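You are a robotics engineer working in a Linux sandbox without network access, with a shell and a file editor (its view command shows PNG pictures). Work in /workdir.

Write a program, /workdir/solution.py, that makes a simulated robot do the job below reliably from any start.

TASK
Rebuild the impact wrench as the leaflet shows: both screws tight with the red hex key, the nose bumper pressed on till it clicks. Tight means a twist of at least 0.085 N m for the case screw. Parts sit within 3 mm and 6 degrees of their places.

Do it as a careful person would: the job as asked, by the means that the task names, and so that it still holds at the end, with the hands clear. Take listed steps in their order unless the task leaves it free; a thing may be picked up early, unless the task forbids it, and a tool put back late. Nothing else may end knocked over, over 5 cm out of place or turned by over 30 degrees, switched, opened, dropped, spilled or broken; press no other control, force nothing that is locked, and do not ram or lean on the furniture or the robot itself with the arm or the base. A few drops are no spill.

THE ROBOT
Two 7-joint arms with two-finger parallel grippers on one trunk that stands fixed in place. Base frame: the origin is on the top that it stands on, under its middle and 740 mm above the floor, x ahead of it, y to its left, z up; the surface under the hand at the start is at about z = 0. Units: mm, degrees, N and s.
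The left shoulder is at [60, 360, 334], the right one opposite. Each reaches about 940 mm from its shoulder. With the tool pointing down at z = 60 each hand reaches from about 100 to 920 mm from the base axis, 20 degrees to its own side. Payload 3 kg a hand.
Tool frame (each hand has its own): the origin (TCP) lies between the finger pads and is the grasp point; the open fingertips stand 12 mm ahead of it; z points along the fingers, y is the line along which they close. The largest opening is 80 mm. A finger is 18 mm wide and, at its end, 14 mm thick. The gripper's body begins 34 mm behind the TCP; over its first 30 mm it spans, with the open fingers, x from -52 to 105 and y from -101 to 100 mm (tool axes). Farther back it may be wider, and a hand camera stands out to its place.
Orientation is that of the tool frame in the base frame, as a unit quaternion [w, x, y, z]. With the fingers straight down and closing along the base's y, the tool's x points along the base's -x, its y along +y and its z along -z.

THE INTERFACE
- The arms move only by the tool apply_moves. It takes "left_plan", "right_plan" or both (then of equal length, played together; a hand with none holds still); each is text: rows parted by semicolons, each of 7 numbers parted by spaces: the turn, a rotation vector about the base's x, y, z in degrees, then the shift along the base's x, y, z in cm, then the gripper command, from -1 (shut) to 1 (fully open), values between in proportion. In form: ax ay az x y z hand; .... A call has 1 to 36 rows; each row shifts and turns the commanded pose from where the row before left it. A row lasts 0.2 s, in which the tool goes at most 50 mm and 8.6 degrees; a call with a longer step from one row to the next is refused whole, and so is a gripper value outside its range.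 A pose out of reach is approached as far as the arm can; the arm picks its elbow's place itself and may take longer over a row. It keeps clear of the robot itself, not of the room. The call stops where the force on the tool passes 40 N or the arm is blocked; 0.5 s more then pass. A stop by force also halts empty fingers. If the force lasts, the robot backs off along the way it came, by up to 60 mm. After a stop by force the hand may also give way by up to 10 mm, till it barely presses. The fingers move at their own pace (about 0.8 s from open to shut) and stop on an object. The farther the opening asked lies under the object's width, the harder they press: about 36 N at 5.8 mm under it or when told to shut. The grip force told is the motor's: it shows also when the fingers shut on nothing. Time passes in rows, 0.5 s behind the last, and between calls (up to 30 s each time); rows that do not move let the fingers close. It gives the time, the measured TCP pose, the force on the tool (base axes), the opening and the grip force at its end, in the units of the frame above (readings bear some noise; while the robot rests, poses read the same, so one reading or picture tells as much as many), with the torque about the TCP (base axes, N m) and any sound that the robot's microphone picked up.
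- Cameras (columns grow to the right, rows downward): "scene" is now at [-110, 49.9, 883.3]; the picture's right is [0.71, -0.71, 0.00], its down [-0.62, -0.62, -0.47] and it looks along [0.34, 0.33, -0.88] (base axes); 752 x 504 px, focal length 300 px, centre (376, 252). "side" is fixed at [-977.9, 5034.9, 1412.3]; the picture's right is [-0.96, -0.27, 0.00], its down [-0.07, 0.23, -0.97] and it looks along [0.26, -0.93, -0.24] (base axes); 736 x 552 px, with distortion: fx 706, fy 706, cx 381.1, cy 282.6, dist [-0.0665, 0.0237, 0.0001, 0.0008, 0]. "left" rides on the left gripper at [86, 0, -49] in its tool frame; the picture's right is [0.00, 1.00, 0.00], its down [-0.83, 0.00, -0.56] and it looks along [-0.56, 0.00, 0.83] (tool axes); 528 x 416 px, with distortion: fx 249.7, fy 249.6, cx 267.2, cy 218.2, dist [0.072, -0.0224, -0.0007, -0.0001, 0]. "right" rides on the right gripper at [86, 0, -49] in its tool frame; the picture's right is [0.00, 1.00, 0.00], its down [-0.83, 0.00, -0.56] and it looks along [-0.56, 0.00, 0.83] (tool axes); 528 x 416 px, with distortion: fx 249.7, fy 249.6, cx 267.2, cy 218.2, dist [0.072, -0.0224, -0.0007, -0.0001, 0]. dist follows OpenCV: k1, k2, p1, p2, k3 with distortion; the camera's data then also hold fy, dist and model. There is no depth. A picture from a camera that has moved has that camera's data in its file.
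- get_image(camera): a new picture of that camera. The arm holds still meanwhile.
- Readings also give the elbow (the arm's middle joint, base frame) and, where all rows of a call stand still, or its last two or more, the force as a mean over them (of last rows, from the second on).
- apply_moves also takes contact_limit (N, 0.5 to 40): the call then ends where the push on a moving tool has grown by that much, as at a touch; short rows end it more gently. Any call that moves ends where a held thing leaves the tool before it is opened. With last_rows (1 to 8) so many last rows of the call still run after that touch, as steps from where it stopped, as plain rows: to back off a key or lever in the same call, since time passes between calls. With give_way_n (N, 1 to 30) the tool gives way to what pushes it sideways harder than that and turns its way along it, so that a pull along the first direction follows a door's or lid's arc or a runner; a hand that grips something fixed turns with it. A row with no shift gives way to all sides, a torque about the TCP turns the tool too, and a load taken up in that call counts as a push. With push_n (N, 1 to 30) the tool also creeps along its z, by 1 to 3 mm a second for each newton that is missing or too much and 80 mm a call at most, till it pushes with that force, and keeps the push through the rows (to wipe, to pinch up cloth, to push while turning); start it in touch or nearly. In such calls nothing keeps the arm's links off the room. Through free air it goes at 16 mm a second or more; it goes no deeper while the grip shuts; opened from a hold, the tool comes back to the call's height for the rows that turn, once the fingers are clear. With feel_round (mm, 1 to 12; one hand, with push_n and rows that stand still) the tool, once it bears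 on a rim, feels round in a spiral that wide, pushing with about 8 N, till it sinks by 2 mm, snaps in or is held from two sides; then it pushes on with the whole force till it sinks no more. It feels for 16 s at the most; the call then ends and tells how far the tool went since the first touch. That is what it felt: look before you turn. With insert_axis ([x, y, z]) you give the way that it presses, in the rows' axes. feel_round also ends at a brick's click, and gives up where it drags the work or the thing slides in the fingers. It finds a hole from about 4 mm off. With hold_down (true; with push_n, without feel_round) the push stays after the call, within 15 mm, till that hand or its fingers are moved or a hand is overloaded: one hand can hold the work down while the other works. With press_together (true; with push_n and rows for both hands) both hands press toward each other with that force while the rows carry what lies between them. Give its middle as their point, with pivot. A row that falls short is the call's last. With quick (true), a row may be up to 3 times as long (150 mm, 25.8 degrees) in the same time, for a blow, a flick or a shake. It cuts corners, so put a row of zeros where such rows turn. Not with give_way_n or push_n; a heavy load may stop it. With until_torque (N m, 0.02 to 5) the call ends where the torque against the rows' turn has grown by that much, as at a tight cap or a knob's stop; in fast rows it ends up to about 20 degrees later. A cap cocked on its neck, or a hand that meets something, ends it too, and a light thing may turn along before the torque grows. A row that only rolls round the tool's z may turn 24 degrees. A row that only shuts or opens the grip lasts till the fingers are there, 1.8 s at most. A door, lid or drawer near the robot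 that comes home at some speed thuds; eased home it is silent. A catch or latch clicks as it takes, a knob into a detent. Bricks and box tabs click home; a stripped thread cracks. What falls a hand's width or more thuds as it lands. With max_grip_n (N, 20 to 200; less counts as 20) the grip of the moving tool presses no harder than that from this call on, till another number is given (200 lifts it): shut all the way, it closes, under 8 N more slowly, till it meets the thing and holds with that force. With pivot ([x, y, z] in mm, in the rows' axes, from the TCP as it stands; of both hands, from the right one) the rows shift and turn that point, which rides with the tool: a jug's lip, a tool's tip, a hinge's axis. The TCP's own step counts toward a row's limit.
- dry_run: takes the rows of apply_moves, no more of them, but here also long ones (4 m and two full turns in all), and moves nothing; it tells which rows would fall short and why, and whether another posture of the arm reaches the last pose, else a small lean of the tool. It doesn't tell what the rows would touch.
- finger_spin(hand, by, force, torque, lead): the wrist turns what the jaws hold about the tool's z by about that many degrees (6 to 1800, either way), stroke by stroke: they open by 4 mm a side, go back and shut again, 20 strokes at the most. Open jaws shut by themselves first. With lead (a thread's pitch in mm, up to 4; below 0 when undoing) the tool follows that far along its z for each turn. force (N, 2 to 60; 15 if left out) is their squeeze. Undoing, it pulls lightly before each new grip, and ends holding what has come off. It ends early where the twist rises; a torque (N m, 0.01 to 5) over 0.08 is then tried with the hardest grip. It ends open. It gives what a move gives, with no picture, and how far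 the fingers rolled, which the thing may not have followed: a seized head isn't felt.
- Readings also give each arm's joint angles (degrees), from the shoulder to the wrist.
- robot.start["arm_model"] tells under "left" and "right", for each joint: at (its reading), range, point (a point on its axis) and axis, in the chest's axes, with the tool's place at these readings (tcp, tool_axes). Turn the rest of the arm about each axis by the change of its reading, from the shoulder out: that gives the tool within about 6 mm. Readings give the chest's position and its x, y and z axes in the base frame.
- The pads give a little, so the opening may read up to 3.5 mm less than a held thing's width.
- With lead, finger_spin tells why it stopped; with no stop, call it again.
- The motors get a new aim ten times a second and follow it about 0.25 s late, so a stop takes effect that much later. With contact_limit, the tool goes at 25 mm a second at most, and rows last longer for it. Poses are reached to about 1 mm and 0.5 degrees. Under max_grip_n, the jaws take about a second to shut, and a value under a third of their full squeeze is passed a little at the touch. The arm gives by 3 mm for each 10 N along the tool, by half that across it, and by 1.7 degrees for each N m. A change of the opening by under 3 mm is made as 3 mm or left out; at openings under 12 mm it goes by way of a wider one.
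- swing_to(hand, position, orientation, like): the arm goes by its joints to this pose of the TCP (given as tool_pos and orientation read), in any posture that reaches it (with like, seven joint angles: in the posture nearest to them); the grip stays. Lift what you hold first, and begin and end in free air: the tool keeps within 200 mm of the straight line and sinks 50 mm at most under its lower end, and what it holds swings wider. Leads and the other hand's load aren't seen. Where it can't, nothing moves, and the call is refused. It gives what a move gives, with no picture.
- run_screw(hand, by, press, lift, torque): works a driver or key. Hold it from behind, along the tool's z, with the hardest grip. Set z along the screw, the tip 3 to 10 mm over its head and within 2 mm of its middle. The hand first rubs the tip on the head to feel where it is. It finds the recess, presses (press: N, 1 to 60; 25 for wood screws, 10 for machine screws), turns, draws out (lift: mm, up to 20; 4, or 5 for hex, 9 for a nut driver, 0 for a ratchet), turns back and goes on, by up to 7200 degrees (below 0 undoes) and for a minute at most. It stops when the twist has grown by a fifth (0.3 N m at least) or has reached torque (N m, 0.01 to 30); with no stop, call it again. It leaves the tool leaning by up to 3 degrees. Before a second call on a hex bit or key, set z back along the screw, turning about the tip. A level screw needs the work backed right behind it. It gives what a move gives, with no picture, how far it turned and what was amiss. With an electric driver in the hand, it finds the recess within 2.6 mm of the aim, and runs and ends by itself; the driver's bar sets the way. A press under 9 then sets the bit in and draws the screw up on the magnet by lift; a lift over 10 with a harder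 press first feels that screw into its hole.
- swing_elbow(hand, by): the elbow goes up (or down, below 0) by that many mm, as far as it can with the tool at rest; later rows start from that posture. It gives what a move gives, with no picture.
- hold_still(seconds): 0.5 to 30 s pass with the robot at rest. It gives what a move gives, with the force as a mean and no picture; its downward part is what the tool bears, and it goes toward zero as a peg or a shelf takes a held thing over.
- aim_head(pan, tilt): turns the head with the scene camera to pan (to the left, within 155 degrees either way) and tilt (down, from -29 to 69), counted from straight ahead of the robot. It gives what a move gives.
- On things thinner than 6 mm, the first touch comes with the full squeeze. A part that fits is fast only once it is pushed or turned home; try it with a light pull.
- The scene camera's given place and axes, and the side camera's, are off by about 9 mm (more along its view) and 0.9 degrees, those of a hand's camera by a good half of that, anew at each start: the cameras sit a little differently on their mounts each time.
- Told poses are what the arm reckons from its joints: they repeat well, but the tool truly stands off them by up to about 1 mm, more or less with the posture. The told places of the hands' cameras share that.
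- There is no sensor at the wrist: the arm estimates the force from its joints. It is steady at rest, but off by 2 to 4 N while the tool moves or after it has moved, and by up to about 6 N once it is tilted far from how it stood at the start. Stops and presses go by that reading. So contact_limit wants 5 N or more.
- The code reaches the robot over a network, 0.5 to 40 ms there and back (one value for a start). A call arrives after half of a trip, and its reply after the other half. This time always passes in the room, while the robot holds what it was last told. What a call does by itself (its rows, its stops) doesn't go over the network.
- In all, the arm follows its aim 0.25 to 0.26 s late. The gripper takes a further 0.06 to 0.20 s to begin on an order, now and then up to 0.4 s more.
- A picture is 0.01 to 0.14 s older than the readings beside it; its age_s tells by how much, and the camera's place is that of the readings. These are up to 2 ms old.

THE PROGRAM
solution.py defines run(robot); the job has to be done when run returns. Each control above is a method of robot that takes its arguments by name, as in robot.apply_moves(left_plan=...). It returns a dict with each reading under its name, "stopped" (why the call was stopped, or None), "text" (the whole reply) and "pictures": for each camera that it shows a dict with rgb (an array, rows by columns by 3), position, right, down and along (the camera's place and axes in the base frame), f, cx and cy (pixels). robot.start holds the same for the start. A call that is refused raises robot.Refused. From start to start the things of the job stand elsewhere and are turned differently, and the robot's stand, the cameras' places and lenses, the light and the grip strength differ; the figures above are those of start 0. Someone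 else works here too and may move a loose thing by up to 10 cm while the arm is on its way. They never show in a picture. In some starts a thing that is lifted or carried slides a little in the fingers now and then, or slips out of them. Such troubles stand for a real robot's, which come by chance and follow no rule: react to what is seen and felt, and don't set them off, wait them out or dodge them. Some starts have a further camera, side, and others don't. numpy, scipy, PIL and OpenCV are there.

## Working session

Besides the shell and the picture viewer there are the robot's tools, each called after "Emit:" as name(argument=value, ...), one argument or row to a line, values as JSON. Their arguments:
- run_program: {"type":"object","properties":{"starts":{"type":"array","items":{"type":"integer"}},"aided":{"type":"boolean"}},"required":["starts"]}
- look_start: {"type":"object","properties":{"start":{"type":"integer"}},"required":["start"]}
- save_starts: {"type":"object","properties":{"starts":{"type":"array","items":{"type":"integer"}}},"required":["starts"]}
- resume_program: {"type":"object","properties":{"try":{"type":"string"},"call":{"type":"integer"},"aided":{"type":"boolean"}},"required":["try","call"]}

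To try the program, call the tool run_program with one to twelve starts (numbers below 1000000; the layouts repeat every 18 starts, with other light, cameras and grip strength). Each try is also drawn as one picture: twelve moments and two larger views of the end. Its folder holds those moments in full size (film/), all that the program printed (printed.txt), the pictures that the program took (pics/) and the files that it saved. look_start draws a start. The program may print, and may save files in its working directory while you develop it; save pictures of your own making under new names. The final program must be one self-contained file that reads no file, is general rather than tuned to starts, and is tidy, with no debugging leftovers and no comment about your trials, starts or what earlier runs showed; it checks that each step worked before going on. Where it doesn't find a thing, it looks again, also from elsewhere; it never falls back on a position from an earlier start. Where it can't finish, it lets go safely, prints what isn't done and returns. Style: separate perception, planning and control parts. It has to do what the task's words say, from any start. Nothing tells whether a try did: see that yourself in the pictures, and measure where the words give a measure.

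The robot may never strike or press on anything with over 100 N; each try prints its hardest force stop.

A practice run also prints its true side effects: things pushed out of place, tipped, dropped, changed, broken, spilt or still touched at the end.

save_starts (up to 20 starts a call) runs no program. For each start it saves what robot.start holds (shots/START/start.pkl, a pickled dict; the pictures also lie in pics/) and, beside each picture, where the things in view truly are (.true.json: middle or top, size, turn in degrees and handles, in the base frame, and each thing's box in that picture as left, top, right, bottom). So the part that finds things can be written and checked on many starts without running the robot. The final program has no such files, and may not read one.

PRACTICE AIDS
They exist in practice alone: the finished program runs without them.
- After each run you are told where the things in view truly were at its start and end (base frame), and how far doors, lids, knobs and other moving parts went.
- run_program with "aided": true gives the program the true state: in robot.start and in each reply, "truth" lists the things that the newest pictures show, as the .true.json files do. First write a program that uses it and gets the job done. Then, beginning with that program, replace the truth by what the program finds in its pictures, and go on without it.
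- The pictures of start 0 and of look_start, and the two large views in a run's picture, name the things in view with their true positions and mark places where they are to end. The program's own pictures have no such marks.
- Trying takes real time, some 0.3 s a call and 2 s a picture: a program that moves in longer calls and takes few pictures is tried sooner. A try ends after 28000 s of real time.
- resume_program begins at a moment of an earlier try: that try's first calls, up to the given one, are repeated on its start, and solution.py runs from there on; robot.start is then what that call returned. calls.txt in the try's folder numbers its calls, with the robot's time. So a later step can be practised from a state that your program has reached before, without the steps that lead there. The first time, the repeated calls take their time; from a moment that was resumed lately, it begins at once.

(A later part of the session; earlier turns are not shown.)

```bash
cd /workdir && cat src/b_parts.py src/e_ctrl.py
```

```text
STEEL = Paint((-0.22, -0.34, -0.1), (-0.12, -0.19, 0.9))
SLATE = Paint((-0.23, -0.38, -0.9), (-0.12, -0.22, 0.0))
BLACK = Paint((-0.25, -0.35, -3.0), (0.05, 0.03, -0.65))
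GREY = Paint((-0.25, -0.38, -3.0), (-0.04, -0.11, 0.9))
PAPER = Paint((-0.2, -0.3, -0.2), (-0.08, -0.12, 0.8))
BRASS = Paint((-0.1, 0.25, -0.6), (0.12, 1.5, 0.8))
BLUE = Paint((-1.5, -1.5, -1.5), (-0.24, -0.48, 0.3))
TEAL = Paint((-0.42, -0.42, -1.0), (-0.26, -0.24, 0.2))
ORANGE = Paint((0.15, 0.05, -0.7), (0.5, 0.45, 0.6))
PURPLE = Paint((0.1, -1.0, -1.0), (0.5, -0.5, 0.2))
RED = Paint((0.3, -0.35, -2.5), (3.0, -0.02, 0.3))

PIN_RADIUS, PIN_BEARINGS, HOLE_RADIUS, PLATE_HEIGHT, BOARD_HEIGHT = 13.5, (0, 120, 240), 41.0, 70.0, 12.0
PLATE_HOLES = (0, HOLE_RADIUS, -1), (0, -HOLE_RADIUS, -1)
KEY_HOLE, SCREW_HOLES = (0, 0, 4), ((0, 75, 4), (0, 125, 4))


def turned(tubes, rims, paint, inside, outside, flanks=()):
    """A round shape of tubes. Its edges and its patch of colour are level circles (radius, z)."""
    return Shape(tubes, [circle(radius, z) for radius, z in rims], flanks, [Patch(paint, rings(*inside), rings(*outside))])


def hammer_shape():
    body = Tube(25.8, 0, 20, 7.4)
    solids, edges = [body], [circle(25.6, 19.6), circle(7.4, 19.4), circle(25.8, 0.3)]
    for side in (0, 180):
        lug = np.array([14 * heading(side - 23.5)] + [25.3 * heading(side + a) for a in np.linspace(-23.5, 23.5, 5)]
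                       + [14 * heading(side + 23.5)])[:, :2]
        solids.append(Prism(lug, 20, 27))
        edges += border(lug, 26.9)
    return Shape(solids, edges, [body], [Patch(STEEL, rings((12, 20), (21, 20)), rings((35, 12)))],
                 turns=range(-90, 90, 10))


def anvil_shape():
    wings, square = rectangle(5.5, 23.6), rectangle(6.3, 6.3)
    collar, shaft = Tube(11, 0, 7.3), Tube(9.25, 7.3, 35.3)
    edges = border(wings, 7.3) + border(wings, 0.2) + border(square, 48.2) + uprights(square, 35.3, 48)
    patch = Patch(BLACK, np.r_[lattice([0], [0], [5, 25, 42]), lattice([0], [-20, -13, 13, 20], [4])],
                  np.r_[lattice([-17, 17], [-17, 0, 17], [3]), lattice([0], [-31, 31], [3])])
    return Shape([Prism(wings, 0, 7.3), Prism(square, 35.3, 49), collar, shaft],
                 edges + [circle(11, 0.2), circle(9.25, 35.3)], [shaft], [patch], range(0, 180, 12), (-10, -5, 0, 5, 10))


def case_shape():
    solids, flanks = [Tube(31, 0, 77), Tube(16, 77, 91, 10.2)], [Tube(31, 2, 70)]
    edges = [circle(radius, z) for radius, z in ((30.9, 76.9), (31.1, 73.1), (31, 1.2), (16, 79.5), (16.1, 90.6), (9.95, 91.1))]
    for side in (1, -1):
        at = (HOLE_RADIUS * side, 0)
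        solids += [Tube(7.4, 0, 59.6, at=at), Prism(rectangle(6, 7.4, (35 * side, 0)), 0, 59.6)]
        edges += [circle(7.35, 59.9, at, (-90 * side, 180 - 90 * side)), circle(3.05, 59.4, at, count=24)]
        edges += [line((31 * side, y, 59.9), (*at[:1], y, 59.9)) for y in (7.35, -7.35)]
        flanks.append(Tube(7.35, 2, 56, at=at))
    patch = Patch(STEEL, rings((25, 78), (13, 90)), rings((50, 75)))
    return Shape(solids, edges, flanks, [patch], turns=range(-90, 90, 6))


def screw_shape():
    edges = [circle(4.65, 71.8), circle(4.7, 65.9), circle(2.75, 71.9), circle(2.6, 0.2)]
    patch = Patch(BLACK, np.r_[lattice([0], [0], [69, 62, 55]), rings((2.5, 70), count=4)], rings((10, 70)))
    return Shape([Tube(4.9, 66, 71.8), Tube(2.9, 0, 66)], edges, [Tube(4.8, 66.5, 71.3), Tube(2.9, 1, 65)], [patch])


def key_shape():
    edges = [line((-33, y, 114.2), (33, y, 114.2), 20) for y in (7.05, -7.05)] + [circle(2.6, 0.2, count=40)]
    edges += [line((x, -4, z), (x, 4, z), 20) for x in (37.4, -37.4) for z in (115.3, 100.2)]
    patch = Patch(RED, lattice([0, -16, 16, -32, 32], [-2, 2], [112]),
                  np.r_[lattice([-25, 0, 25], [-17, 17], [112]), lattice([-47, 47], [0], [112])])
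    return Shape([Prism(rectangle(37.6, 7.3), 100.2, 114.4), Tube(2.7, 0, 101)], edges, [Tube(2.85, 1, 80)], [patch],
                 range(0, 180, 10), (-6, -3, 0, 3, 6))


def plate_shape():
    """The motor's plate with its three pins and two screw holes; its top is at z = 0."""
    middle, ear = 33.8, 8.8
    spread = np.degrees(np.arccos((middle - ear) / HOLE_RADIUS))
    pins = [Tube(2.4, 0, 12, at=PIN_RADIUS * heading(angle)[:2]) for angle in PIN_BEARINGS]
    solids, edges = [Tube(5.2, 0, 10), Tube(middle, -8, 0)] + pins, []
    for side in (90, 270):
        hole = HOLE_RADIUS * heading(side)
        solids.append(Tube(ear, -8, 0, 3.7, hole[:2]))
        edges += [circle(middle, -0.2, arc=(side + spread, side + 180 - spread)), circle(3.75, 0, hole[:2]),
                  circle(ear, -0.2, hole[:2], (side - spread, side + spread))]
        edges += [line(middle * heading(angle) - (0, 0, 0.2), hole + ear * heading(angle) - (0, 0, 0.2))
                  for angle in (side - spread, side + spread)]
    return Shape(solids, edges, turns=(-1, 0, 1))


def jig_shape():
    """The wrench's motor, grip and battery, clamped on their board, in the frame of the plate."""
    board = rectangle(110, 60, (60, 0))
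    solids = [Prism(board, -70, -58), Tube(32, -58, -8), Prism(rectangle(56, 18, (78, 0)), -58, -21),
              Prism(rectangle(13, 8, (55, 0)), -58, -13), Prism(rectangle(13, 30, (145.5, 0)), -58, -8),
              Prism(rectangle(3, 23, (103, 0)), -58, -16), Prism(rectangle(3, 45, (103, 0)), -58, -52)]
    patches = [Patch(STEEL, rings((22, 0), (29, 0)), np.r_[rings((56, 0)), lattice([-41], [-15, 0, 15], [0])]),
               Patch(PURPLE, lattice([140, 151], [-22, 0, 22], [-8]), lattice([145], [-44, 44], [-8]))]
    return Shape(solids + PLATE.solids, PLATE.curves + border(board, -58), [], patches, range(0, 360, 8), range(-8, 9, 2))


def rack_shape():
    """The block that holds the key and the screws, in the frame of the key's hole."""
    block = rectangle(18, 85, (0, 60))
    patches = [Patch(TEAL, lattice([11, -11], [10, -18, 40, 100, 138], [46]),
                     np.r_[lattice([-32, 32], [-10, 60, 130], [46]), lattice([-8, 8], [-37, 157], [46])]),
               Patch(RED, rings((2, 116), count=4), lattice([0], [120], [116]))]
    edges = border(block, 46) + [circle(4, 46, hole[:2]) for hole in (KEY_HOLE, *SCREW_HOLES)]
    return Shape([Prism(block, 0, 46), Prism(rectangle(12, 107, (0, 60)), 0, 6)], edges, [], patches,
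                 range(0, 360, 6), range(-4, 5, 2))


def leaflet_shape():
    """The leaflet leans back from its foot; its frame is at the middle of that edge."""
    lean = np.array([[1, 0, 0], [0, 1, 0], [0.51, 0, 1]])
    across = [0, -200, -150, -100, -50, 50, 100, 150, 200]
    patches = [Patch(PAPER, lattice([0], across, [8, 20]) @ lean, lattice([-10, -22], across, [0])),
               Patch(PAPER, lattice([0], [-202, 202], [8, 30, 60]) @ lean, lattice([0], [-222, 222], [8, 30, 60]) @ lean)]
    steps = [Prism(rectangle(96.5 - 8.5 * step, 210, (96.5 + 8.5 * step, 0)), 0, 33.2 * (step + 1)) for step in range(8)]
    return Shape(steps, patches=patches, yaws=range(-30, 31, 2))


def pads_shape(gap):
    """The edges of the black finger pads that the hand's camera sees, in the tool frame."""
    runs = [((8.1, 2.5, 9.9), (8.1, 9, 9.9), 9), ((8.1, 9.7, 9), (8.1, 9.7, -5), 12),
            ((6, 8.1, -6), (-7, 8.1, -6), 12), ((-8.1, 1.5, -6), (-8.1, 7.5, -6), 8)]
    edges = [line(*(np.add(end, (0, gap / 2, 0)) * (1, side, 1) for end in ends), count)
             for *ends, count in runs for side in (1, -1)]
    return Shape([Tube(1, -100, -99)], edges)


def fingers_shape(gap):
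    """What the fingers hide from the hand's camera, in the tool frame."""
    pieces = [(9, 0, 12, -10, 11), (10, 2, 18, -18, 8), (10, 6, 28, -28, -8), (10, 12, 40, -45, -20)]
    return Shape([Prism(rectangle(half_x, (outer - inner) / 2, (0, side * (gap + inner + outer) / 2)), low, high)
                  for half_x, inner, outer, low, high in pieces for side in (1, -1)])


PLATE = plate_shape()
JIG, RACK, LEAFLET = jig_shape(), rack_shape(), leaflet_shape()
STAND = Shape([Tube(14, 0, 15), Prism(rectangle(12, 34), 0, 5)])


@dataclass(eq=False)
class Kind:
    """A kind of loose part. Its frame is at the middle of its foot."""
    name: str
    shape: Shape
    width: float            # across the place where it is gripped
    floor: float            # how far above its foot the fingertips stay
    period: float = 0       # the turn after which it looks the same; 0 if it is round
    level: float = 0        # the height of its foot where it waits
    sunk: float = 0         # how deep it stands in its holder there
    turns: tuple = ()       # the only bearings from which it can be gripped, if there are such
    swing: float = 0        # how far it may swing between the pads
    slide: float = 0        # how far off the middle of the pads it is best held
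    creep: float = 1        # how readily it shifts between the pads in use
    part: "Kind" = None     # for a part that has fallen over, its kind when it is upright

    def __post_init__(self):
        self.part = self.part or self
        self.height = self.shape.corners[:, 2].max()
        self.reach = self.shape.reach
        self.opening, self.release = self.width + 16, self.width + 8
        self.close_look = max(40, self.height + 12 - self.floor, self.sunk + 5)
        self.hovers = (max(120 - self.floor - self.level, self.close_look + 25), self.close_look + 25,
                       max(self.close_look, self.sunk + 20))


GEAR = Kind("planet gear", turned([Tube(7.8, 0, 9.7, 2.9)], [(2.5, 9.8), (7.55, 10.1)], BRASS, [(5, 9.5)], [(15, 5)]),
            16.3, 1.5)
SPINDLE = Kind("ring gear spindle",
               turned([Tube(26.9, 0, 16.2), Tube(6.9, 16, 60.5), Tube(3.8, 60, 67.8)], [(26.9, 16.2), (26.8, 1), (2.75, 68)],
                      SLATE, [(13, 16), (22, 16)], [(36, 8)], [Tube(6.8, 16, 60)]), 13.9, 36, swing=10)
SEAT = Kind("spring seat",
            turned([Tube(17.9, 0, 2.7), Tube(10.4, 2.7, 12, 7.4)], [(17.85, 2.6), (10.3, 12.3), (7.2, 11.8)],
                   STEEL, [(14.5, 3), (9, 12)], [(25, 2)]), 21.4, 6.5)
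SPRING = Kind("hammer spring",
              turned([Tube(16.1, 0, 20.4, 13)], [(15.95, 20.4), (12.85, 20.3), (16, 3.15)],
                     BLUE, [(14.5, 19), (14.5, 10)], [(25, 10)], [Tube(16, 2, 19)]), 33, 8)
HAMMER = Kind("striking hammer", hammer_shape(), 52, 3, 180)
ANVIL = Kind("square drive anvil", anvil_shape(), 18.4, 14, 180, swing=10)
WASHER = Kind("thrust washer", turned([Tube(17.8, 0, 3, 10.2)], [(17.7, 3.3), (10.2, 3.5)], ORANGE, [(14, 3)], [(24, 3), (4, 3)]),
              36, -3.5, level=12, sunk=4, swing=66)
CASE = Kind("hammer case", case_shape(), 32, 80.5, 180, swing=10)
SCREW = Kind("case screw", screw_shape(), 10, 63, level=4, sunk=42, swing=14, slide=3)
KEY = Kind("red hex key", key_shape(), 15, 98, 180, level=4, sunk=42, turns=(0, 180), swing=10, creep=3)
BUMPER = Kind("nose bumper",
              turned([Tube(21.3, 0, 11.6, 16.4)], [(21.35, 11.6), (16.1, 12), (21.2, 1.8)],
                     BLACK, [(19, 11), (19, 3)], [(29, 6), (5, 3)], [Tube(21, 0, 11)]), 43, 1.5)
COUNTS = {GEAR: 3, SPINDLE: 1, SEAT: 1, SPRING: 1, HAMMER: 1, ANVIL: 1, WASHER: 1, CASE: 1, SCREW: 2, KEY: 1, BUMPER: 1}


def fallen(part, width, floor, shape):
    """A part as it lies after a fall. It is gripped with the camera toward its foot."""
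    lying = len(shape.yaws) > 1
    return Kind(f"fallen {part.name}", shape, width, floor, 360 * lying, turns=(0,) * lying, part=part)


def fallen_screw():
    patch = Patch(BLACK, lattice([0], [0], [36, 3, 14, 25, 47, 58, 69]),
                  np.r_[lattice([0], [-9, 9], [10, 35, 60]), lattice([0], [0], [-7, 79])])
    whole = Shape(SCREW.shape.solids, SCREW.shape.curves, SCREW.shape.flanks, [patch])
    return fallen(SCREW, 6, 0.7, Fallen(whole, 88.3, 0, (0, 0, 36), (-3, 0, 3, 177, 180, 183)))


def fallen_keys():
    """The key lies flat, or is propped on one end of its handle."""
    edges = [line((-33, y, z), (33, y, z), 20) for y in (7, -7) for z in (99.8, 115)] + [circle(2.6, 0.2, count=12)]
    edges += [line((x, y, 102), (x, y, 113)) for x in (38, -38) for y in (7, -7)]
    whole = partial(Shape, KEY.shape.solids, edges, KEY.shape.flanks)
    flat = [Patch(GREY, lattice([0], [0], [65, 10, 25, 45, 78]), lattice([-9, 9], [0], [20, 45, 70])),
            Patch(RED, lattice([0, -15, 15, -32, 32], [0], [107]), lattice([-25, 25], [0], [90, 125]))]
    propped = [Patch(RED, lattice([-27, -34, -15, 0, 15], [0], [107]), lattice([-34], [-25, 25], [107])),
               Patch(GREY, lattice([0], [0], [10, 25, 40, 55]), lattice([0], [-9, 9], [15, 45]))]
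    return [fallen(KEY, 6, 1, Fallen(whole(flat), 90, 90, (0, 0, 65))),
            fallen(KEY, 15, 60, Fallen(whole(propped), 69.5, 0, (-27, 0, 107)))]


def fallen_spindle():
    solids = SPINDLE.shape.solids
    patch = Patch(GREY, np.r_[lattice([0, -18], [0, -18, 18], [8]), lattice([0], [0], [40, 50, 60])],
                  np.r_[lattice([0], [-35, 35], [8]), lattice([0], [-16, 16], [45, 60])])
    whole = Shape(solids, [circle(26.9, 16.2), circle(26.9, 0), circle(3.8, 67.8)], solids[:2], [patch])
    return fallen(SPINDLE, 54, 14, Fallen(whole, 115, 0, (0, 0, 8)))


def upside_down(part, radius, floor):
    """A steel part that shows the flat underside of its widest tube."""
    patch = Patch(STEEL, rings((10, 0), (radius - 3, 0)), rings((radius + 8, 0)))
    whole = Shape(part.shape.solids, [circle(radius, 0), circle(7.4, 0)], part.shape.flanks, [patch])
    return fallen(part, 2 * radius, floor, Fallen(whole, 180, 0, (0, 0, 0)))


FALLEN = [fallen_screw(), *fallen_keys(), fallen_spindle(), upside_down(HAMMER, 25.8, 13), upside_down(SEAT, 17.9, 4)]

# =============================================================================
# Control
# =============================================================================

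class Link:
    """The robot, with its newest readings."""

    def __init__(self, robot):
        self.robot = robot
        self.readings = dict(robot.start)
        self.sounds = []

    @property
    def clicked(self):
        return any("snap" in sound or "click" in sound for sound in self.sounds)

    def call(self, name, **arguments):
        reply = getattr(self.robot, name)(**arguments)
        self.readings.update(reply)
        self.sounds += [reply["heard"]] if reply.get("heard") else []
        return reply


class Hand:
    """The moves of one arm and its gripper."""

    def __init__(self, link, side):
        self.link, self.side = link, side
        self.kinematics = Kinematics(link.readings["arm_model"][side], link.readings["chest position"])
        self.planner = ArmPlanner(self.kinematics)
        self.opening = self.gap
        self.load = None
        self.aimed = self.pose

    def reading(self, name):
        return np.array(self.link.readings[f"{self.side}_{name}"], float)

    @property
    def pose(self):
        w, x, y, z = self.reading("orientation")
        return pose(self.reading("tool_pos"), Rotation.from_quat([x, y, z, w]).as_rotvec(degrees=True))

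    @property
    def joints(self):
        return self.reading("joint angles")

    @property
    def gap(self):
        return float(self.reading("finger_gap"))

    @property
    def held_pose(self):
        return self.pose @ inverse(self.load.grip)

    def call(self, name, **arguments):
        """Make a move, and make sure afterwards that what was held is still there."""
        reply = self.link.call(name, **arguments)
        if self.load and (self.gap < max(2, self.load.kind.width - 5) or "left the tool" in (reply["stopped"] or "")):
            load, self.load = self.load, None
            self.set_fingers(load.kind.release)
            raise Gone(load.kind, self.pose)
        return reply

    def shut_on(self, thing):
        """Shut the fingers on a thing, which thereby comes to lie midway between them. Whether they hold it."""
        self.set_fingers(0)
        if not -4.5 < self.gap - thing.kind.width < 2 or self.gap < 2:
            self.set_fingers(thing.kind.opening)
            return False
        inside = inverse(self.pose) @ thing.pose
        inside[1, 3] = 0
        self.load = Load(thing, inside)
        return True

    def plan(self, rows):
        """The argument that plays rows of (turn, shift) with the present grip."""
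        grip = np.clip(self.opening / 40 - 1, -1, 1)
        text = "; ".join(" ".join(f"{value:.4f}" for value in (*row[:3], *row[3:] / 10, grip)) for row in rows)
        return {f"{self.side}_plan": text}

    def play(self, rows, **options):
        rows = np.array(rows, float).reshape(-1, 6)
        for first in range(0, len(rows), 36):
            reply = self.call("apply_moves", **self.plan(rows[first:first + 36]), **options)
            if reply["stopped"]:
                break
        return reply

    def rows_through(self, targets, step):
        """Rows shift the arm's aim. After a free move that lies nearer to the last target than the reading does."""
        rows, start = [], self.pose
        miss = way_between(start, self.aimed)
        if length(miss[:3]) < 1 and length(miss[3:]) < 1.5:
            start = nudged(start, 0.6 * np.roll(miss, 3))
        for target, stride in zip(targets, np.broadcast_to(step, len(targets))):
            way = way_between(start, target)
            count = int(max(1, np.ceil(length(way[:3]) / 8), np.ceil(length(way[3:]) / stride)))
            rows += [way / count] * count
            start = target
        return rows

    def glide(self, *targets, step=20.0, **options):
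        """Move in straight lines through poses, step mm a row; each leg may have its own step."""
        rows, self.aimed = self.rows_through(targets, step), targets[-1]
        return self.play(rows, **options)

    def settle(self, target):
        """Take out the error that is left at the end of a move, if it is more than the arm's usual one."""
        miss = way_between(self.pose, target)
        if length(miss[:3]) > 0.8 or length(miss[3:]) > 1.1:
            self.glide(target)

    def can_glide(self, *targets):
        reply = self.link.call("dry_run", **self.plan(self.rows_through(targets, 40)[:36]))
        return "would fall short" not in reply["text"]

    def swing(self, joints, tool=None):
        """Go to a posture joint by joint, in pieces that keep near a straight line."""
        start, end = self.pose, self.kinematics.tool(joints) if tool is None else tool
        half = (self.joints + joints) / 2
        middle, small = self.kinematics.tool(half)[:3, 3], np.abs(joints - self.joints).max() < 20
        if small or (length(middle - (start + end)[:3, 3] / 2) < 130 and middle[2] > min(start[2, 3], end[2, 3]) - 30):
            x, y, z, w = Rotation.from_matrix(end[:3, :3]).as_quat()
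            try:
                reply = self.call("swing_to", hand=self.side, position=end[:3, 3].tolist(),
                                  orientation=[float(v) for v in (w, x, y, z)], like=[float(q) for q in joints])
                if reply["stopped"]:
                    raise Trouble(f"the {self.side} arm was stopped: {reply['stopped']}")
                return
            except self.link.robot.Refused as refusal:
                if small:
                    self.planner.barred.append(joints)
                    raise Trouble(f"the {self.side} arm cannot go that way: {refusal}") from refusal
        self.swing(half)
        self.swing(joints, tool)

    def set_fingers(self, opening, **options):
        self.opening = opening
        return self.play(np.zeros((2, 6)), **options)
```

```bash
cd /workdir && cat src/c_eyes.py
```

```text
class Eyes:
    """Takes pictures with the hands' cameras, and keeps what is known of the bench up to date."""

    SURE = 0.33

    def __init__(self, link, bench):
        self.link, self.bench = link, bench
        self.cameras = {"left": Camera(), "right": Camera()}

    def look(self, hand):
        picture = self.link.call("get_image", camera=hand.side)["pictures"][hand.side]
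        return View(picture, self.cameras[hand.side], hand.gap)

    @staticmethod
    def pads(view):
        return Sighting(view, pads_shape(view.gap), lambda values: inverse(view.camera_at(values)) @ view.tool)

    def place_camera(self, views):
        """Find where a camera sits from where it shows the finger pads, which are the same in all its views."""
        starts = [(0, 0, depth, 0, 0, roll) for depth in range(-32, 33) for roll in (-1, 0, 1)]
        start = best_overlay(self.pads(steady(views)), starts, square(16, 0.8))
        fit = fit_edges([self.pads(view) for view in views], start, (5, 5, 8, 0.3, 0.3, 0.5), np.zeros(6), (4, 3, 2, 1.5, 1.5))
        if fit.match < 0.6:
            raise Trouble("a hand's camera does not show its fingers")
        views[0].source.offset = fit.values

    def true_camera(self, views):
        """Find how a camera is turned from pictures of the plate, taken all round one upright axis."""
        camera, plate = views[0].source, self.bench.plate
        seen = [measure(view, PLATE, plate, [], 7, (-2, 0, 2))[0] for view in views]

        def sighting(view):
            return Sighting(view, PLATE, lambda values: inverse(view.camera_at(values)) @ nudged(plate, values[6:]), view.screens)

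        sightings = [sighting(view) for view in views] + [self.pads(views[0])]
        sigmas, prior = (5, 5, 8, 0.6, 0.6, 0.6, 5, 5, 0.4, 0.01, 0.01, 2), np.zeros(12)
        start = np.r_[camera.offset, np.mean([where[:3, 3] for where in seen], 0) - plate[:3, 3], 0, 0, 0]
        fit = fit_edges(sightings, start, sigmas, prior, (6, 5, 4, 3, 2, 1.5, 1.5))
        if fit.match < 0.5:
            return False
        camera.offset = fit.values[:6]
        self.bench.fixtures[JIG] = nudged(plate, fit.values[6:] * (1, 1, 0, 0, 0, 1))
        return True

    def find_fixtures(self, views):
        """Find the jig, the rack and the leaflet. Whether all three are known now."""
        for shape, level in ((JIG, PLATE_HEIGHT), (RACK, 0), (LEAFLET, 0)):
            found = [judge(views, shape, guess, [], 12, shape.turns) for guess in likely_poses(views, shape, level, 2)]
            where, merit = max(found, key=lambda entry: entry[1], default=(None, 0))
            if merit > self.SURE:
                self.bench.fixtures[shape] = where
        return all(shape in self.bench.fixtures for shape in (JIG, RACK, LEAFLET))

    def guesses(self, views, kind, area):
        """The poses at which parts of a kind may stand. One that has been carried may have dropped on the jig's board."""
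        bench, count = self.bench, COUNTS[kind.part] + 3
        poses = likely_poses(views, kind.shape, kind.level, count, area)
        if kind is WASHER and STAND in bench.fixtures:
            poses = [where for where in poses if apart(where, bench.fixtures[STAND]) < 6]
            poses += likely_poses(views, kind.shape, 0, 2, area)
        if kind in (SCREW, KEY):
            holes = moved(bench.fixtures[RACK], SCREW_HOLES if kind is SCREW else [KEY_HOLE, *SCREW_HOLES])
            return [standing(hole, yaw_of(min(poses, key=lambda where: length(where[:3, 3] - hole))))
                    for hole in holes if poses]
        fixtures = Room([column for shape, where in bench.fixtures.items() if shape is not STAND
                         for column in shape.columns(where)])
        if kind.part in bench.carried:
            poses += [where for where in likely_poses(views, kind.shape, BOARD_HEIGHT, count, area)
                      if fixtures.distance(where[:3, 3] - (0, 0, 1)) < 0]
        return [where for where in poses if fixtures.distance(where[:3, 3] + (0, 0, 4)) > 3]

    def is_gone(self, views, thing):
        """Whether the pictures show the place of a thing from above, and show it empty."""
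        top = moved(thing.pose, thing.kind.shape.patches[0].inside)
        screens = self.bench.screens(thing.pose, thing)
        showing = [view for view in views
                   if apart(view.camera, thing.pose) < view.camera[2, 3] - top[0, 2] and view.shows(top).all() and not any(
                       shape.hides(moved(inverse(where), top), moved(inverse(where), view.camera[:3, 3])).any()
                       for shape, where in screens)]
        return bool(showing) and paint_share(showing, thing.kind.shape.patches[0].paint, top)[0] < 0.2

    def take_stock(self, views, area=BENCH):
        """Forget the loose parts that are not where they were, and add those that stand in new places."""
        bench, found = self.bench, []
        bench.things = [thing for thing in bench.things if thing.fitted or not self.is_gone(views, thing)]
        kinds = [kind for kind, count in COUNTS.items() if sum(thing.fitted and thing.kind is kind for thing in bench.things) < count]
        for kind in kinds + [kind for kind in FALLEN if kind.part in bench.carried and kind.part in bench.missing()]:
            for guess in self.guesses(views, kind, area):
                if all(apart(guess, thing.pose) > 8 for thing in bench.things):
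                    found.append((*judge(views, kind.shape, guess, bench.screens(guess), 5, kind.shape.turns), kind))
        for where, merit, kind in sorted(found, key=lambda entry: -entry[1]):
            free = all(apart(where, thing.pose) > (kind.width + thing.kind.width) / 2 - 2 for thing in bench.things)
            wanted, upright = kind.part in bench.missing(), kind.part is kind
            if free and (wanted or upright) and merit > (self.SURE if wanted and upright else 0.5):
                bench.things.append(Thing(kind, where))

    def find(self, hand, thing, others=False):
        """Look where a loose thing is, and at the others round it if asked. Whether it is still there."""
        view, shape = self.look(hand), thing.kind.shape
        turns = (-5, 0, 5) if thing.kind.period else (0,)
        where, match = measure(view, shape, thing.pose, self.bench.screens(thing.pose, thing), 5, turns, by_colour=True)
        colour = colour_match([view], shape, where[None, :3, 3], yaw_of(where))[0]
        if match * colour > 0.25 or (match > 0.5 and colour > 0.1):
            thing.pose = view.trusted(thing.pose, where)
        else:
            self.bench.things.remove(thing)
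        if others or thing not in self.bench.things:
            self.take_stock([view], thing.pose[:2, 3] + [[-150], [150]])
        return thing in self.bench.things

    @staticmethod
    def held(view, load, screens=()):
        return Sighting(view, load.kind.shape, lambda values: inverse(view.camera) @ view.tool @ load.place(values),
                        [*view.screens, *screens])

    def correct_grip(self, view, hand):
        """Find how the held thing lies between the fingers: about as it was taken, unless it has slid or swung."""
        load, kind = hand.load, hand.load.kind
        sighting = self.held(view, load, self.bench.screens(view.tool))
        sigmas = np.array((0.5 * kind.creep, 0.4, 1.5, 0.4, kind.creep if kind.swing else 0.3, 1.0 if kind.period else 0.01))
        fit = fit_edges([sighting], load.slide, sigmas, np.zeros(6))
        swings = [(0, 0, 0, 0, swing, 0) for swing in np.arange(-kind.swing, kind.swing + 1, 2)]
        aside = np.arange(-4, 4.1) if kind.swing else (-1, -0.5, 0, 0.5, 1)
        start = best_overlay(sighting, swings, lattice(aside, [0], np.arange(-4 if kind.swing else -1, 9, 0.5)))
        slid = fit_edges([sighting], start, sigmas, start * (bool(kind.swing), 0, 1, 0, 1, 0))
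        if slid.match > max(0.4, fit.match + 0.08) and slid.support > 1.25 * fit.support:
            hand.load = Load(load.thing, load.place(slid.values))
            return slid
        if fit.match > 0.3:
            load.slide = fit.values
        return fit

    def refind_grip(self, views, hand):
        """Find anew how a long thing lies in the fingers, from pictures in which it has different backgrounds."""
        sighting = self.held(steady(views), hand.load)
        shifts, sigmas = lattice(np.arange(-5, 6), [0], np.arange(-4, 10, 0.5)), (1.5, 0.4, 1.5, 1, 2, 1)
        starts = [best_overlay(sighting, [(0, 0, 0, roll, swing, 0) for roll in (-4, -2, 0, 2, 4)], shifts)
                  for swing in range(-20, 21, 2)]
        fit = max((fit_edges([sighting], start, sigmas) for start in [hand.load.slide, *starts]),
                  key=lambda fit: fit.support - length(fit.values[:3]))
        if fit.match > 0.4:
            hand.load = Load(hand.load.thing, hand.load.place(fit.values))
        return fit

    def drift(self, view, landmark, screens):
        """The small move from where a landmark was thought to be to where this view shows it.

        The plate is fixed and was measured about as well before, so it counts half.
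        """
        shape, where = landmark
        others = [(thing.kind.shape, thing.pose) for thing in self.bench.things if thing.fitted and thing.kind.shape is not shape]
        seen, match = measure(view, shape, where, screens + others, 4, (-1, 0, 1), 0.7)
        share = 0 if match < 0.3 else 0.5 if shape is PLATE else 1
        return nudged(where, share * np.roll(way_between(where, seen), 3) * (1, 1, 0, 0, 0, 1)) @ inverse(where)

    def aim(self, hand, goal, landmark):
        """The pose of the tool that puts the held thing at its goal."""
        view = self.look(hand)
        self.correct_grip(view, hand)
        if landmark:
            goal = self.drift(view, landmark, [(hand.load.kind.shape, view.tool @ inverse(hand.load.grip))]) @ goal
        return goal @ hand.load.grip

    def seated(self, hand, kind, where):
        """The pose of a part if it is seen near a pose on the motor, upright and fully down, else None."""
        turns = (-8, -4, 0, 4, 8) if kind.period else (0,)
        view, patch = self.look(hand), kind.shape.patches[0]
        seen, match = measure(view, kind.shape, where, self.bench.screens(where), 2.4, turns, 1, 1.5)
        colour = paint_share([view], patch.paint, moved(seen, patch.inside))[0]
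        if match * (1 + colour) > 0.76 and abs(seen[2, 3] - where[2, 3]) < 2.5 and tilt_of(seen) < 5:
            return standing((*seen[:2, 3], where[2, 3]), yaw_of(seen))
        return None
```

```bash
cd /workdir && cat src/b_shapes.py; sed -n 1,102p src/a_head.py | grep -v '^$' | head -110
```

```text
# =============================================================================
# Shapes
# =============================================================================

SKIN = 0.3


@dataclass
class Tube:
    """An upright cylinder, solid or bored."""
    radius: float
    low: float
    high: float
    bore: float = 0.0
    at: tuple = (0.0, 0.0)

    def blocks(self, points, rays):
        """Whether each ray, from its point to the eye, runs through this solid."""
        with np.errstate(divide="ignore", invalid="ignore"):
            ends = (np.array([[self.low + SKIN], [self.high - SKIN]]) - points[:, 2]) / rays[:, 2]
        first, last = np.clip(ends.min(0), 0, 1), np.clip(ends.max(0), 0, 1)
        start, run = points[:, :2] - self.at, rays[:, :2]
        closest = np.clip(-(start * run).sum(1) / np.maximum((run * run).sum(1), 1e-9), first, last)
        near, far_a, far_b = (length(start + run * t[:, None]) for t in (closest, first, last))
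        return (last > first) & (near < self.radius - SKIN) & (np.maximum(far_a, far_b) > self.bore + SKIN * (self.bore > 0))

    def corners(self):
        ring = circle(self.radius, 0, self.at, count=20)[0]
        return np.r_[ring + (0, 0, self.low), ring + (0, 0, self.high)]

    def column(self, where):
        x, y, top = moved(where, (*self.at, self.high))
        return x, y, 0, 0, 0, self.radius, top


@dataclass
class Prism:
    """An upright convex prism; its outline runs counterclockwise."""
    outline: np.ndarray
    low: float
    high: float

    def blocks(self, points, rays):
        sides = np.roll(self.outline, -1, 0) - self.outline
        normals = np.c_[sides[:, 1], -sides[:, 0], np.zeros(len(sides))] / length(sides)[:, None]
        limits = np.r_[(normals[:, :2] * self.outline).sum(1), self.high, -self.low] - SKIN
        normals = np.r_[normals, [[0, 0, 1], [0, 0, -1]]]
        rate = rays @ normals.T
        rate[np.abs(rate) < 1e-9] = 1e-9
        cross = (limits - points @ normals.T) / rate
        return np.where(rate < 0, cross, 0).max(1) < np.where(rate > 0, cross, 1).min(1)

    def corners(self):
        return np.concatenate([np.c_[self.outline, np.full(len(self.outline), z)] for z in (self.low, self.high)])

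    def column(self, where):
        low, high = self.outline.min(0), self.outline.max(0)
        x, y, top = moved(where, (*(low + high) / 2, self.high))
        return x, y, yaw_of(where), *(high - low) / 2, 0, top


def rectangle(half_x, half_y, at=(0, 0)):
    return np.array([(1, -1), (1, 1), (-1, 1), (-1, -1)]) * (half_x, half_y) + np.array(at, float)


def circle(radius, z, at=(0, 0), arc=(0, 360), count=None):
    """Points and tangents along a level circle."""
    count = count or int(np.clip(np.radians(arc[1] - arc[0]) * radius / 1.2, 6, 90))
    angles = np.radians(arc[0] + (np.arange(count) + 0.5) / count * (arc[1] - arc[0]))
    c, s, o = np.cos(angles), np.sin(angles), np.zeros(count)
    return np.c_[at[0] + radius * c, at[1] + radius * s, o + z], np.c_[-s, c, o]


def line(start, end, count=None):
    """Points and tangents along a straight edge, short of its ends."""
    start, run = np.array(start, float), np.subtract(end, start)
    count = count or int(np.clip(length(run) / 1.3, 2, 40))
    shares = (np.arange(count) + 0.8) / (count + 0.6)
    return start + shares[:, None] * run, np.tile(run / length(run), (count, 1))


def border(outline, z):
    return [line((*a, z), (*b, z)) for a, b in zip(outline, np.roll(outline, -1, 0))]


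def uprights(outline, low, high):
    return [line((*corner, low), (*corner, high)) for corner in outline]


@dataclass(frozen=True)
class Paint:
    """A range of colours: redness, yellowness and lightness, as logarithms against the wood of the bench."""
    low: tuple
    high: tuple

    def likeness(self, colours):
        beyond = np.maximum(np.maximum(self.low - colours, colours - self.high), 0) / (0.04, 0.05, 0.18)
        return np.exp(-(beyond ** 2).sum(-1))


@dataclass
class Patch:
    """Points of a shape that show in a paint, and points round them that do not."""
    paint: Paint
    inside: np.ndarray
    outside: np.ndarray


def rings(*circles, count=8):
    """Points on level circles (radius, z)."""
    return np.concatenate([circle(radius, z, count=count)[0] for radius, z in circles])


def lattice(xs, ys, zs):
    return np.stack(np.meshgrid(xs, ys, zs, indexing="ij"), -1).reshape(-1, 3).astype(float)


class Shape:
    """Solids that hide things, edges and flanks of tubes that show in a picture, and patches of colour.

    The colours are tried at each of the yaws, and then the edges at each of the turns from the best yaw.
    """

    def __init__(self, solids, edges=(), flanks=(), patches=(), yaws=(0,), turns=(0,)):
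        self.solids, self.curves, self.flanks = list(solids), list(edges), list(flanks)
        self.patches, self.yaws, self.turns = patches, yaws, turns
        self.corners = np.concatenate([solid.corners() for solid in self.solids])
        self.reach = length(self.corners[:, :2]).max()
        self.step = np.clip(self.reach / 8, 3, 7)

    def columns(self, where):
        """Upright columns that cover the shape at this pose."""
        if tilt_of(where) < 10:
            return [solid.column(where) for solid in self.solids]
        corners = moved(where, self.corners)
        middle = corners[:, :2].mean(0)
        return [(*middle, 0, 0, 0, length(corners[:, :2] - middle).max(), corners[:, 2].max())]

    def hides(self, points, eye):
        hidden = np.zeros(len(points), bool)
        for solid in self.solids:
            hidden |= solid.blocks(points, eye - points)
        return hidden

    def edges(self, eye):
        """The points and tangents of the edges that can be seen from the eye."""
        curves = list(self.curves)
        for tube in self.flanks:
            toward = eye[:2] - tube.at
            spread = np.degrees(np.arccos(min(1.0, tube.radius / max(length(toward), 1e-6))))
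            for side in (spread, -spread):
                foot = tube.at + tube.radius * heading(np.degrees(np.arctan2(toward[1], toward[0])) + side)[:2]
                curves.append(line((*foot, tube.low), (*foot, tube.high)))
        points, tangents = (np.concatenate(column) for column in zip(*curves))
        seen = ~self.hides(points, eye)
        return points[seen], tangents[seen]



class Fallen(Shape):
    """A shape that has tipped over toward x and rests on the bench. Its frame is under a point of the upright shape."""

    def __init__(self, whole, tilt, roll, point, turns=(-4, -2, 0, 2, 4)):
        attitude = pose(turn=(0, tilt, 0)) @ standing((0, 0, 0), roll) @ pose(np.negative(point))
        self.whole, self.rest = whole, raised(attitude, -moved(attitude, whole.corners)[:, 2].min())
        bounds = [(corners.min(0), corners.max(0)) for corners in (moved(self.rest, solid.corners()) for solid in whole.solids)]
        boxes = [Prism(rectangle(*(high - low)[:2] / 2, (low + high)[:2] / 2), low[2], high[2]) for low, high in bounds]
        patches = [Patch(patch.paint, moved(self.rest, patch.inside), moved(self.rest, patch.outside)) for patch in whole.patches]
        super().__init__(boxes, whole.curves, [], patches, *((range(0, 360, 4), turns) if tilt < 180 else ()))
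        self.step = 3

    def hides(self, points, eye):
        return self.whole.hides(moved(inverse(self.rest), points), moved(inverse(self.rest), eye))

    def edges(self, eye):
        points, tangents = self.whole.edges(moved(inverse(self.rest), eye))
        return moved(self.rest, points), tangents @ self.rest[:3, :3].T
"""Rebuild the impact wrench on its jig, following the steps of the leaflet.
Lengths are mm, angles degrees and poses 4 x 4 matrices in the base frame.
The file has five parts: geometry, shapes, perception, planning and control.
"""
from copy import copy
from dataclasses import dataclass, field, replace
from functools import cached_property, partial
from itertools import product
import cv2
import numpy as np
from scipy import ndimage
from scipy.spatial import KDTree
from scipy.spatial.transform import Rotation
class Trouble(Exception):
    """A step did not work out."""
    """A part is not where it was: it has slipped out of the fingers, or someone has moved it."""
    def __init__(self, kind, place):
        super().__init__(f"the {kind.name} does not stay where it is meant to be")
        self.kind, self.place = kind, place
# =============================================================================
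# Geometry
# =============================================================================
def pose(xyz=(0, 0, 0), turn=(0, 0, 0)):
    """The pose at xyz, turned by a rotation vector."""
    matrix = np.eye(4)
    matrix[:3, :3] = cv2.Rodrigues(np.radians(np.array(turn, float)))[0]
    matrix[:3, 3] = xyz
    return matrix
def standing(xyz, yaw=0.0):
    """The pose of an upright thing."""
    return pose(xyz, (0, 0, yaw))
def pointing_down(xyz, yaw=0.0):
    """The pose of a tool that points down, its camera looking toward the bearing yaw."""
    return standing(xyz, yaw) @ pose(turn=(0, 180, 0))
def shifted(matrix, by):
    return pose(by) @ matrix
def raised(matrix, by):
    return shifted(matrix, (0, 0, by))
def inverse(matrix):
    return np.linalg.inv(matrix)
def moved(matrix, points):
    return np.asarray(points, float) @ matrix[:3, :3].T + matrix[:3, 3]
def turn_between(start, end):
    """The rotation vector, about the base axes, that takes one pose to another."""
    return Rotation.from_matrix(end[:3, :3] @ start[:3, :3].T).as_rotvec(degrees=True)
def way_between(start, end):
    """The turn and the shift that take one pose to another."""
    return np.r_[turn_between(start, end), end[:3, 3] - start[:3, 3]]
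def yaw_of(matrix):
    """The turn about the vertical, for upright things and for tools that point down."""
    return float(np.degrees(np.arctan2(-matrix[0, 1], matrix[1, 1])))
def tilt_of(matrix):
    return float(np.degrees(np.arccos(np.clip(matrix[2, 2], -1, 1))))
def wrapped(angle, period=360.0):
    return (angle + period / 2) % period - period / 2
def length(vector):
    return np.linalg.norm(vector, axis=-1)
def apart(a, b):
    """The level distance between two poses."""
    return float(length(a[:2, 3] - b[:2, 3]))
def heading(angle):
    return np.array([np.cos(np.radians(angle)), np.sin(np.radians(angle)), 0.0])
```

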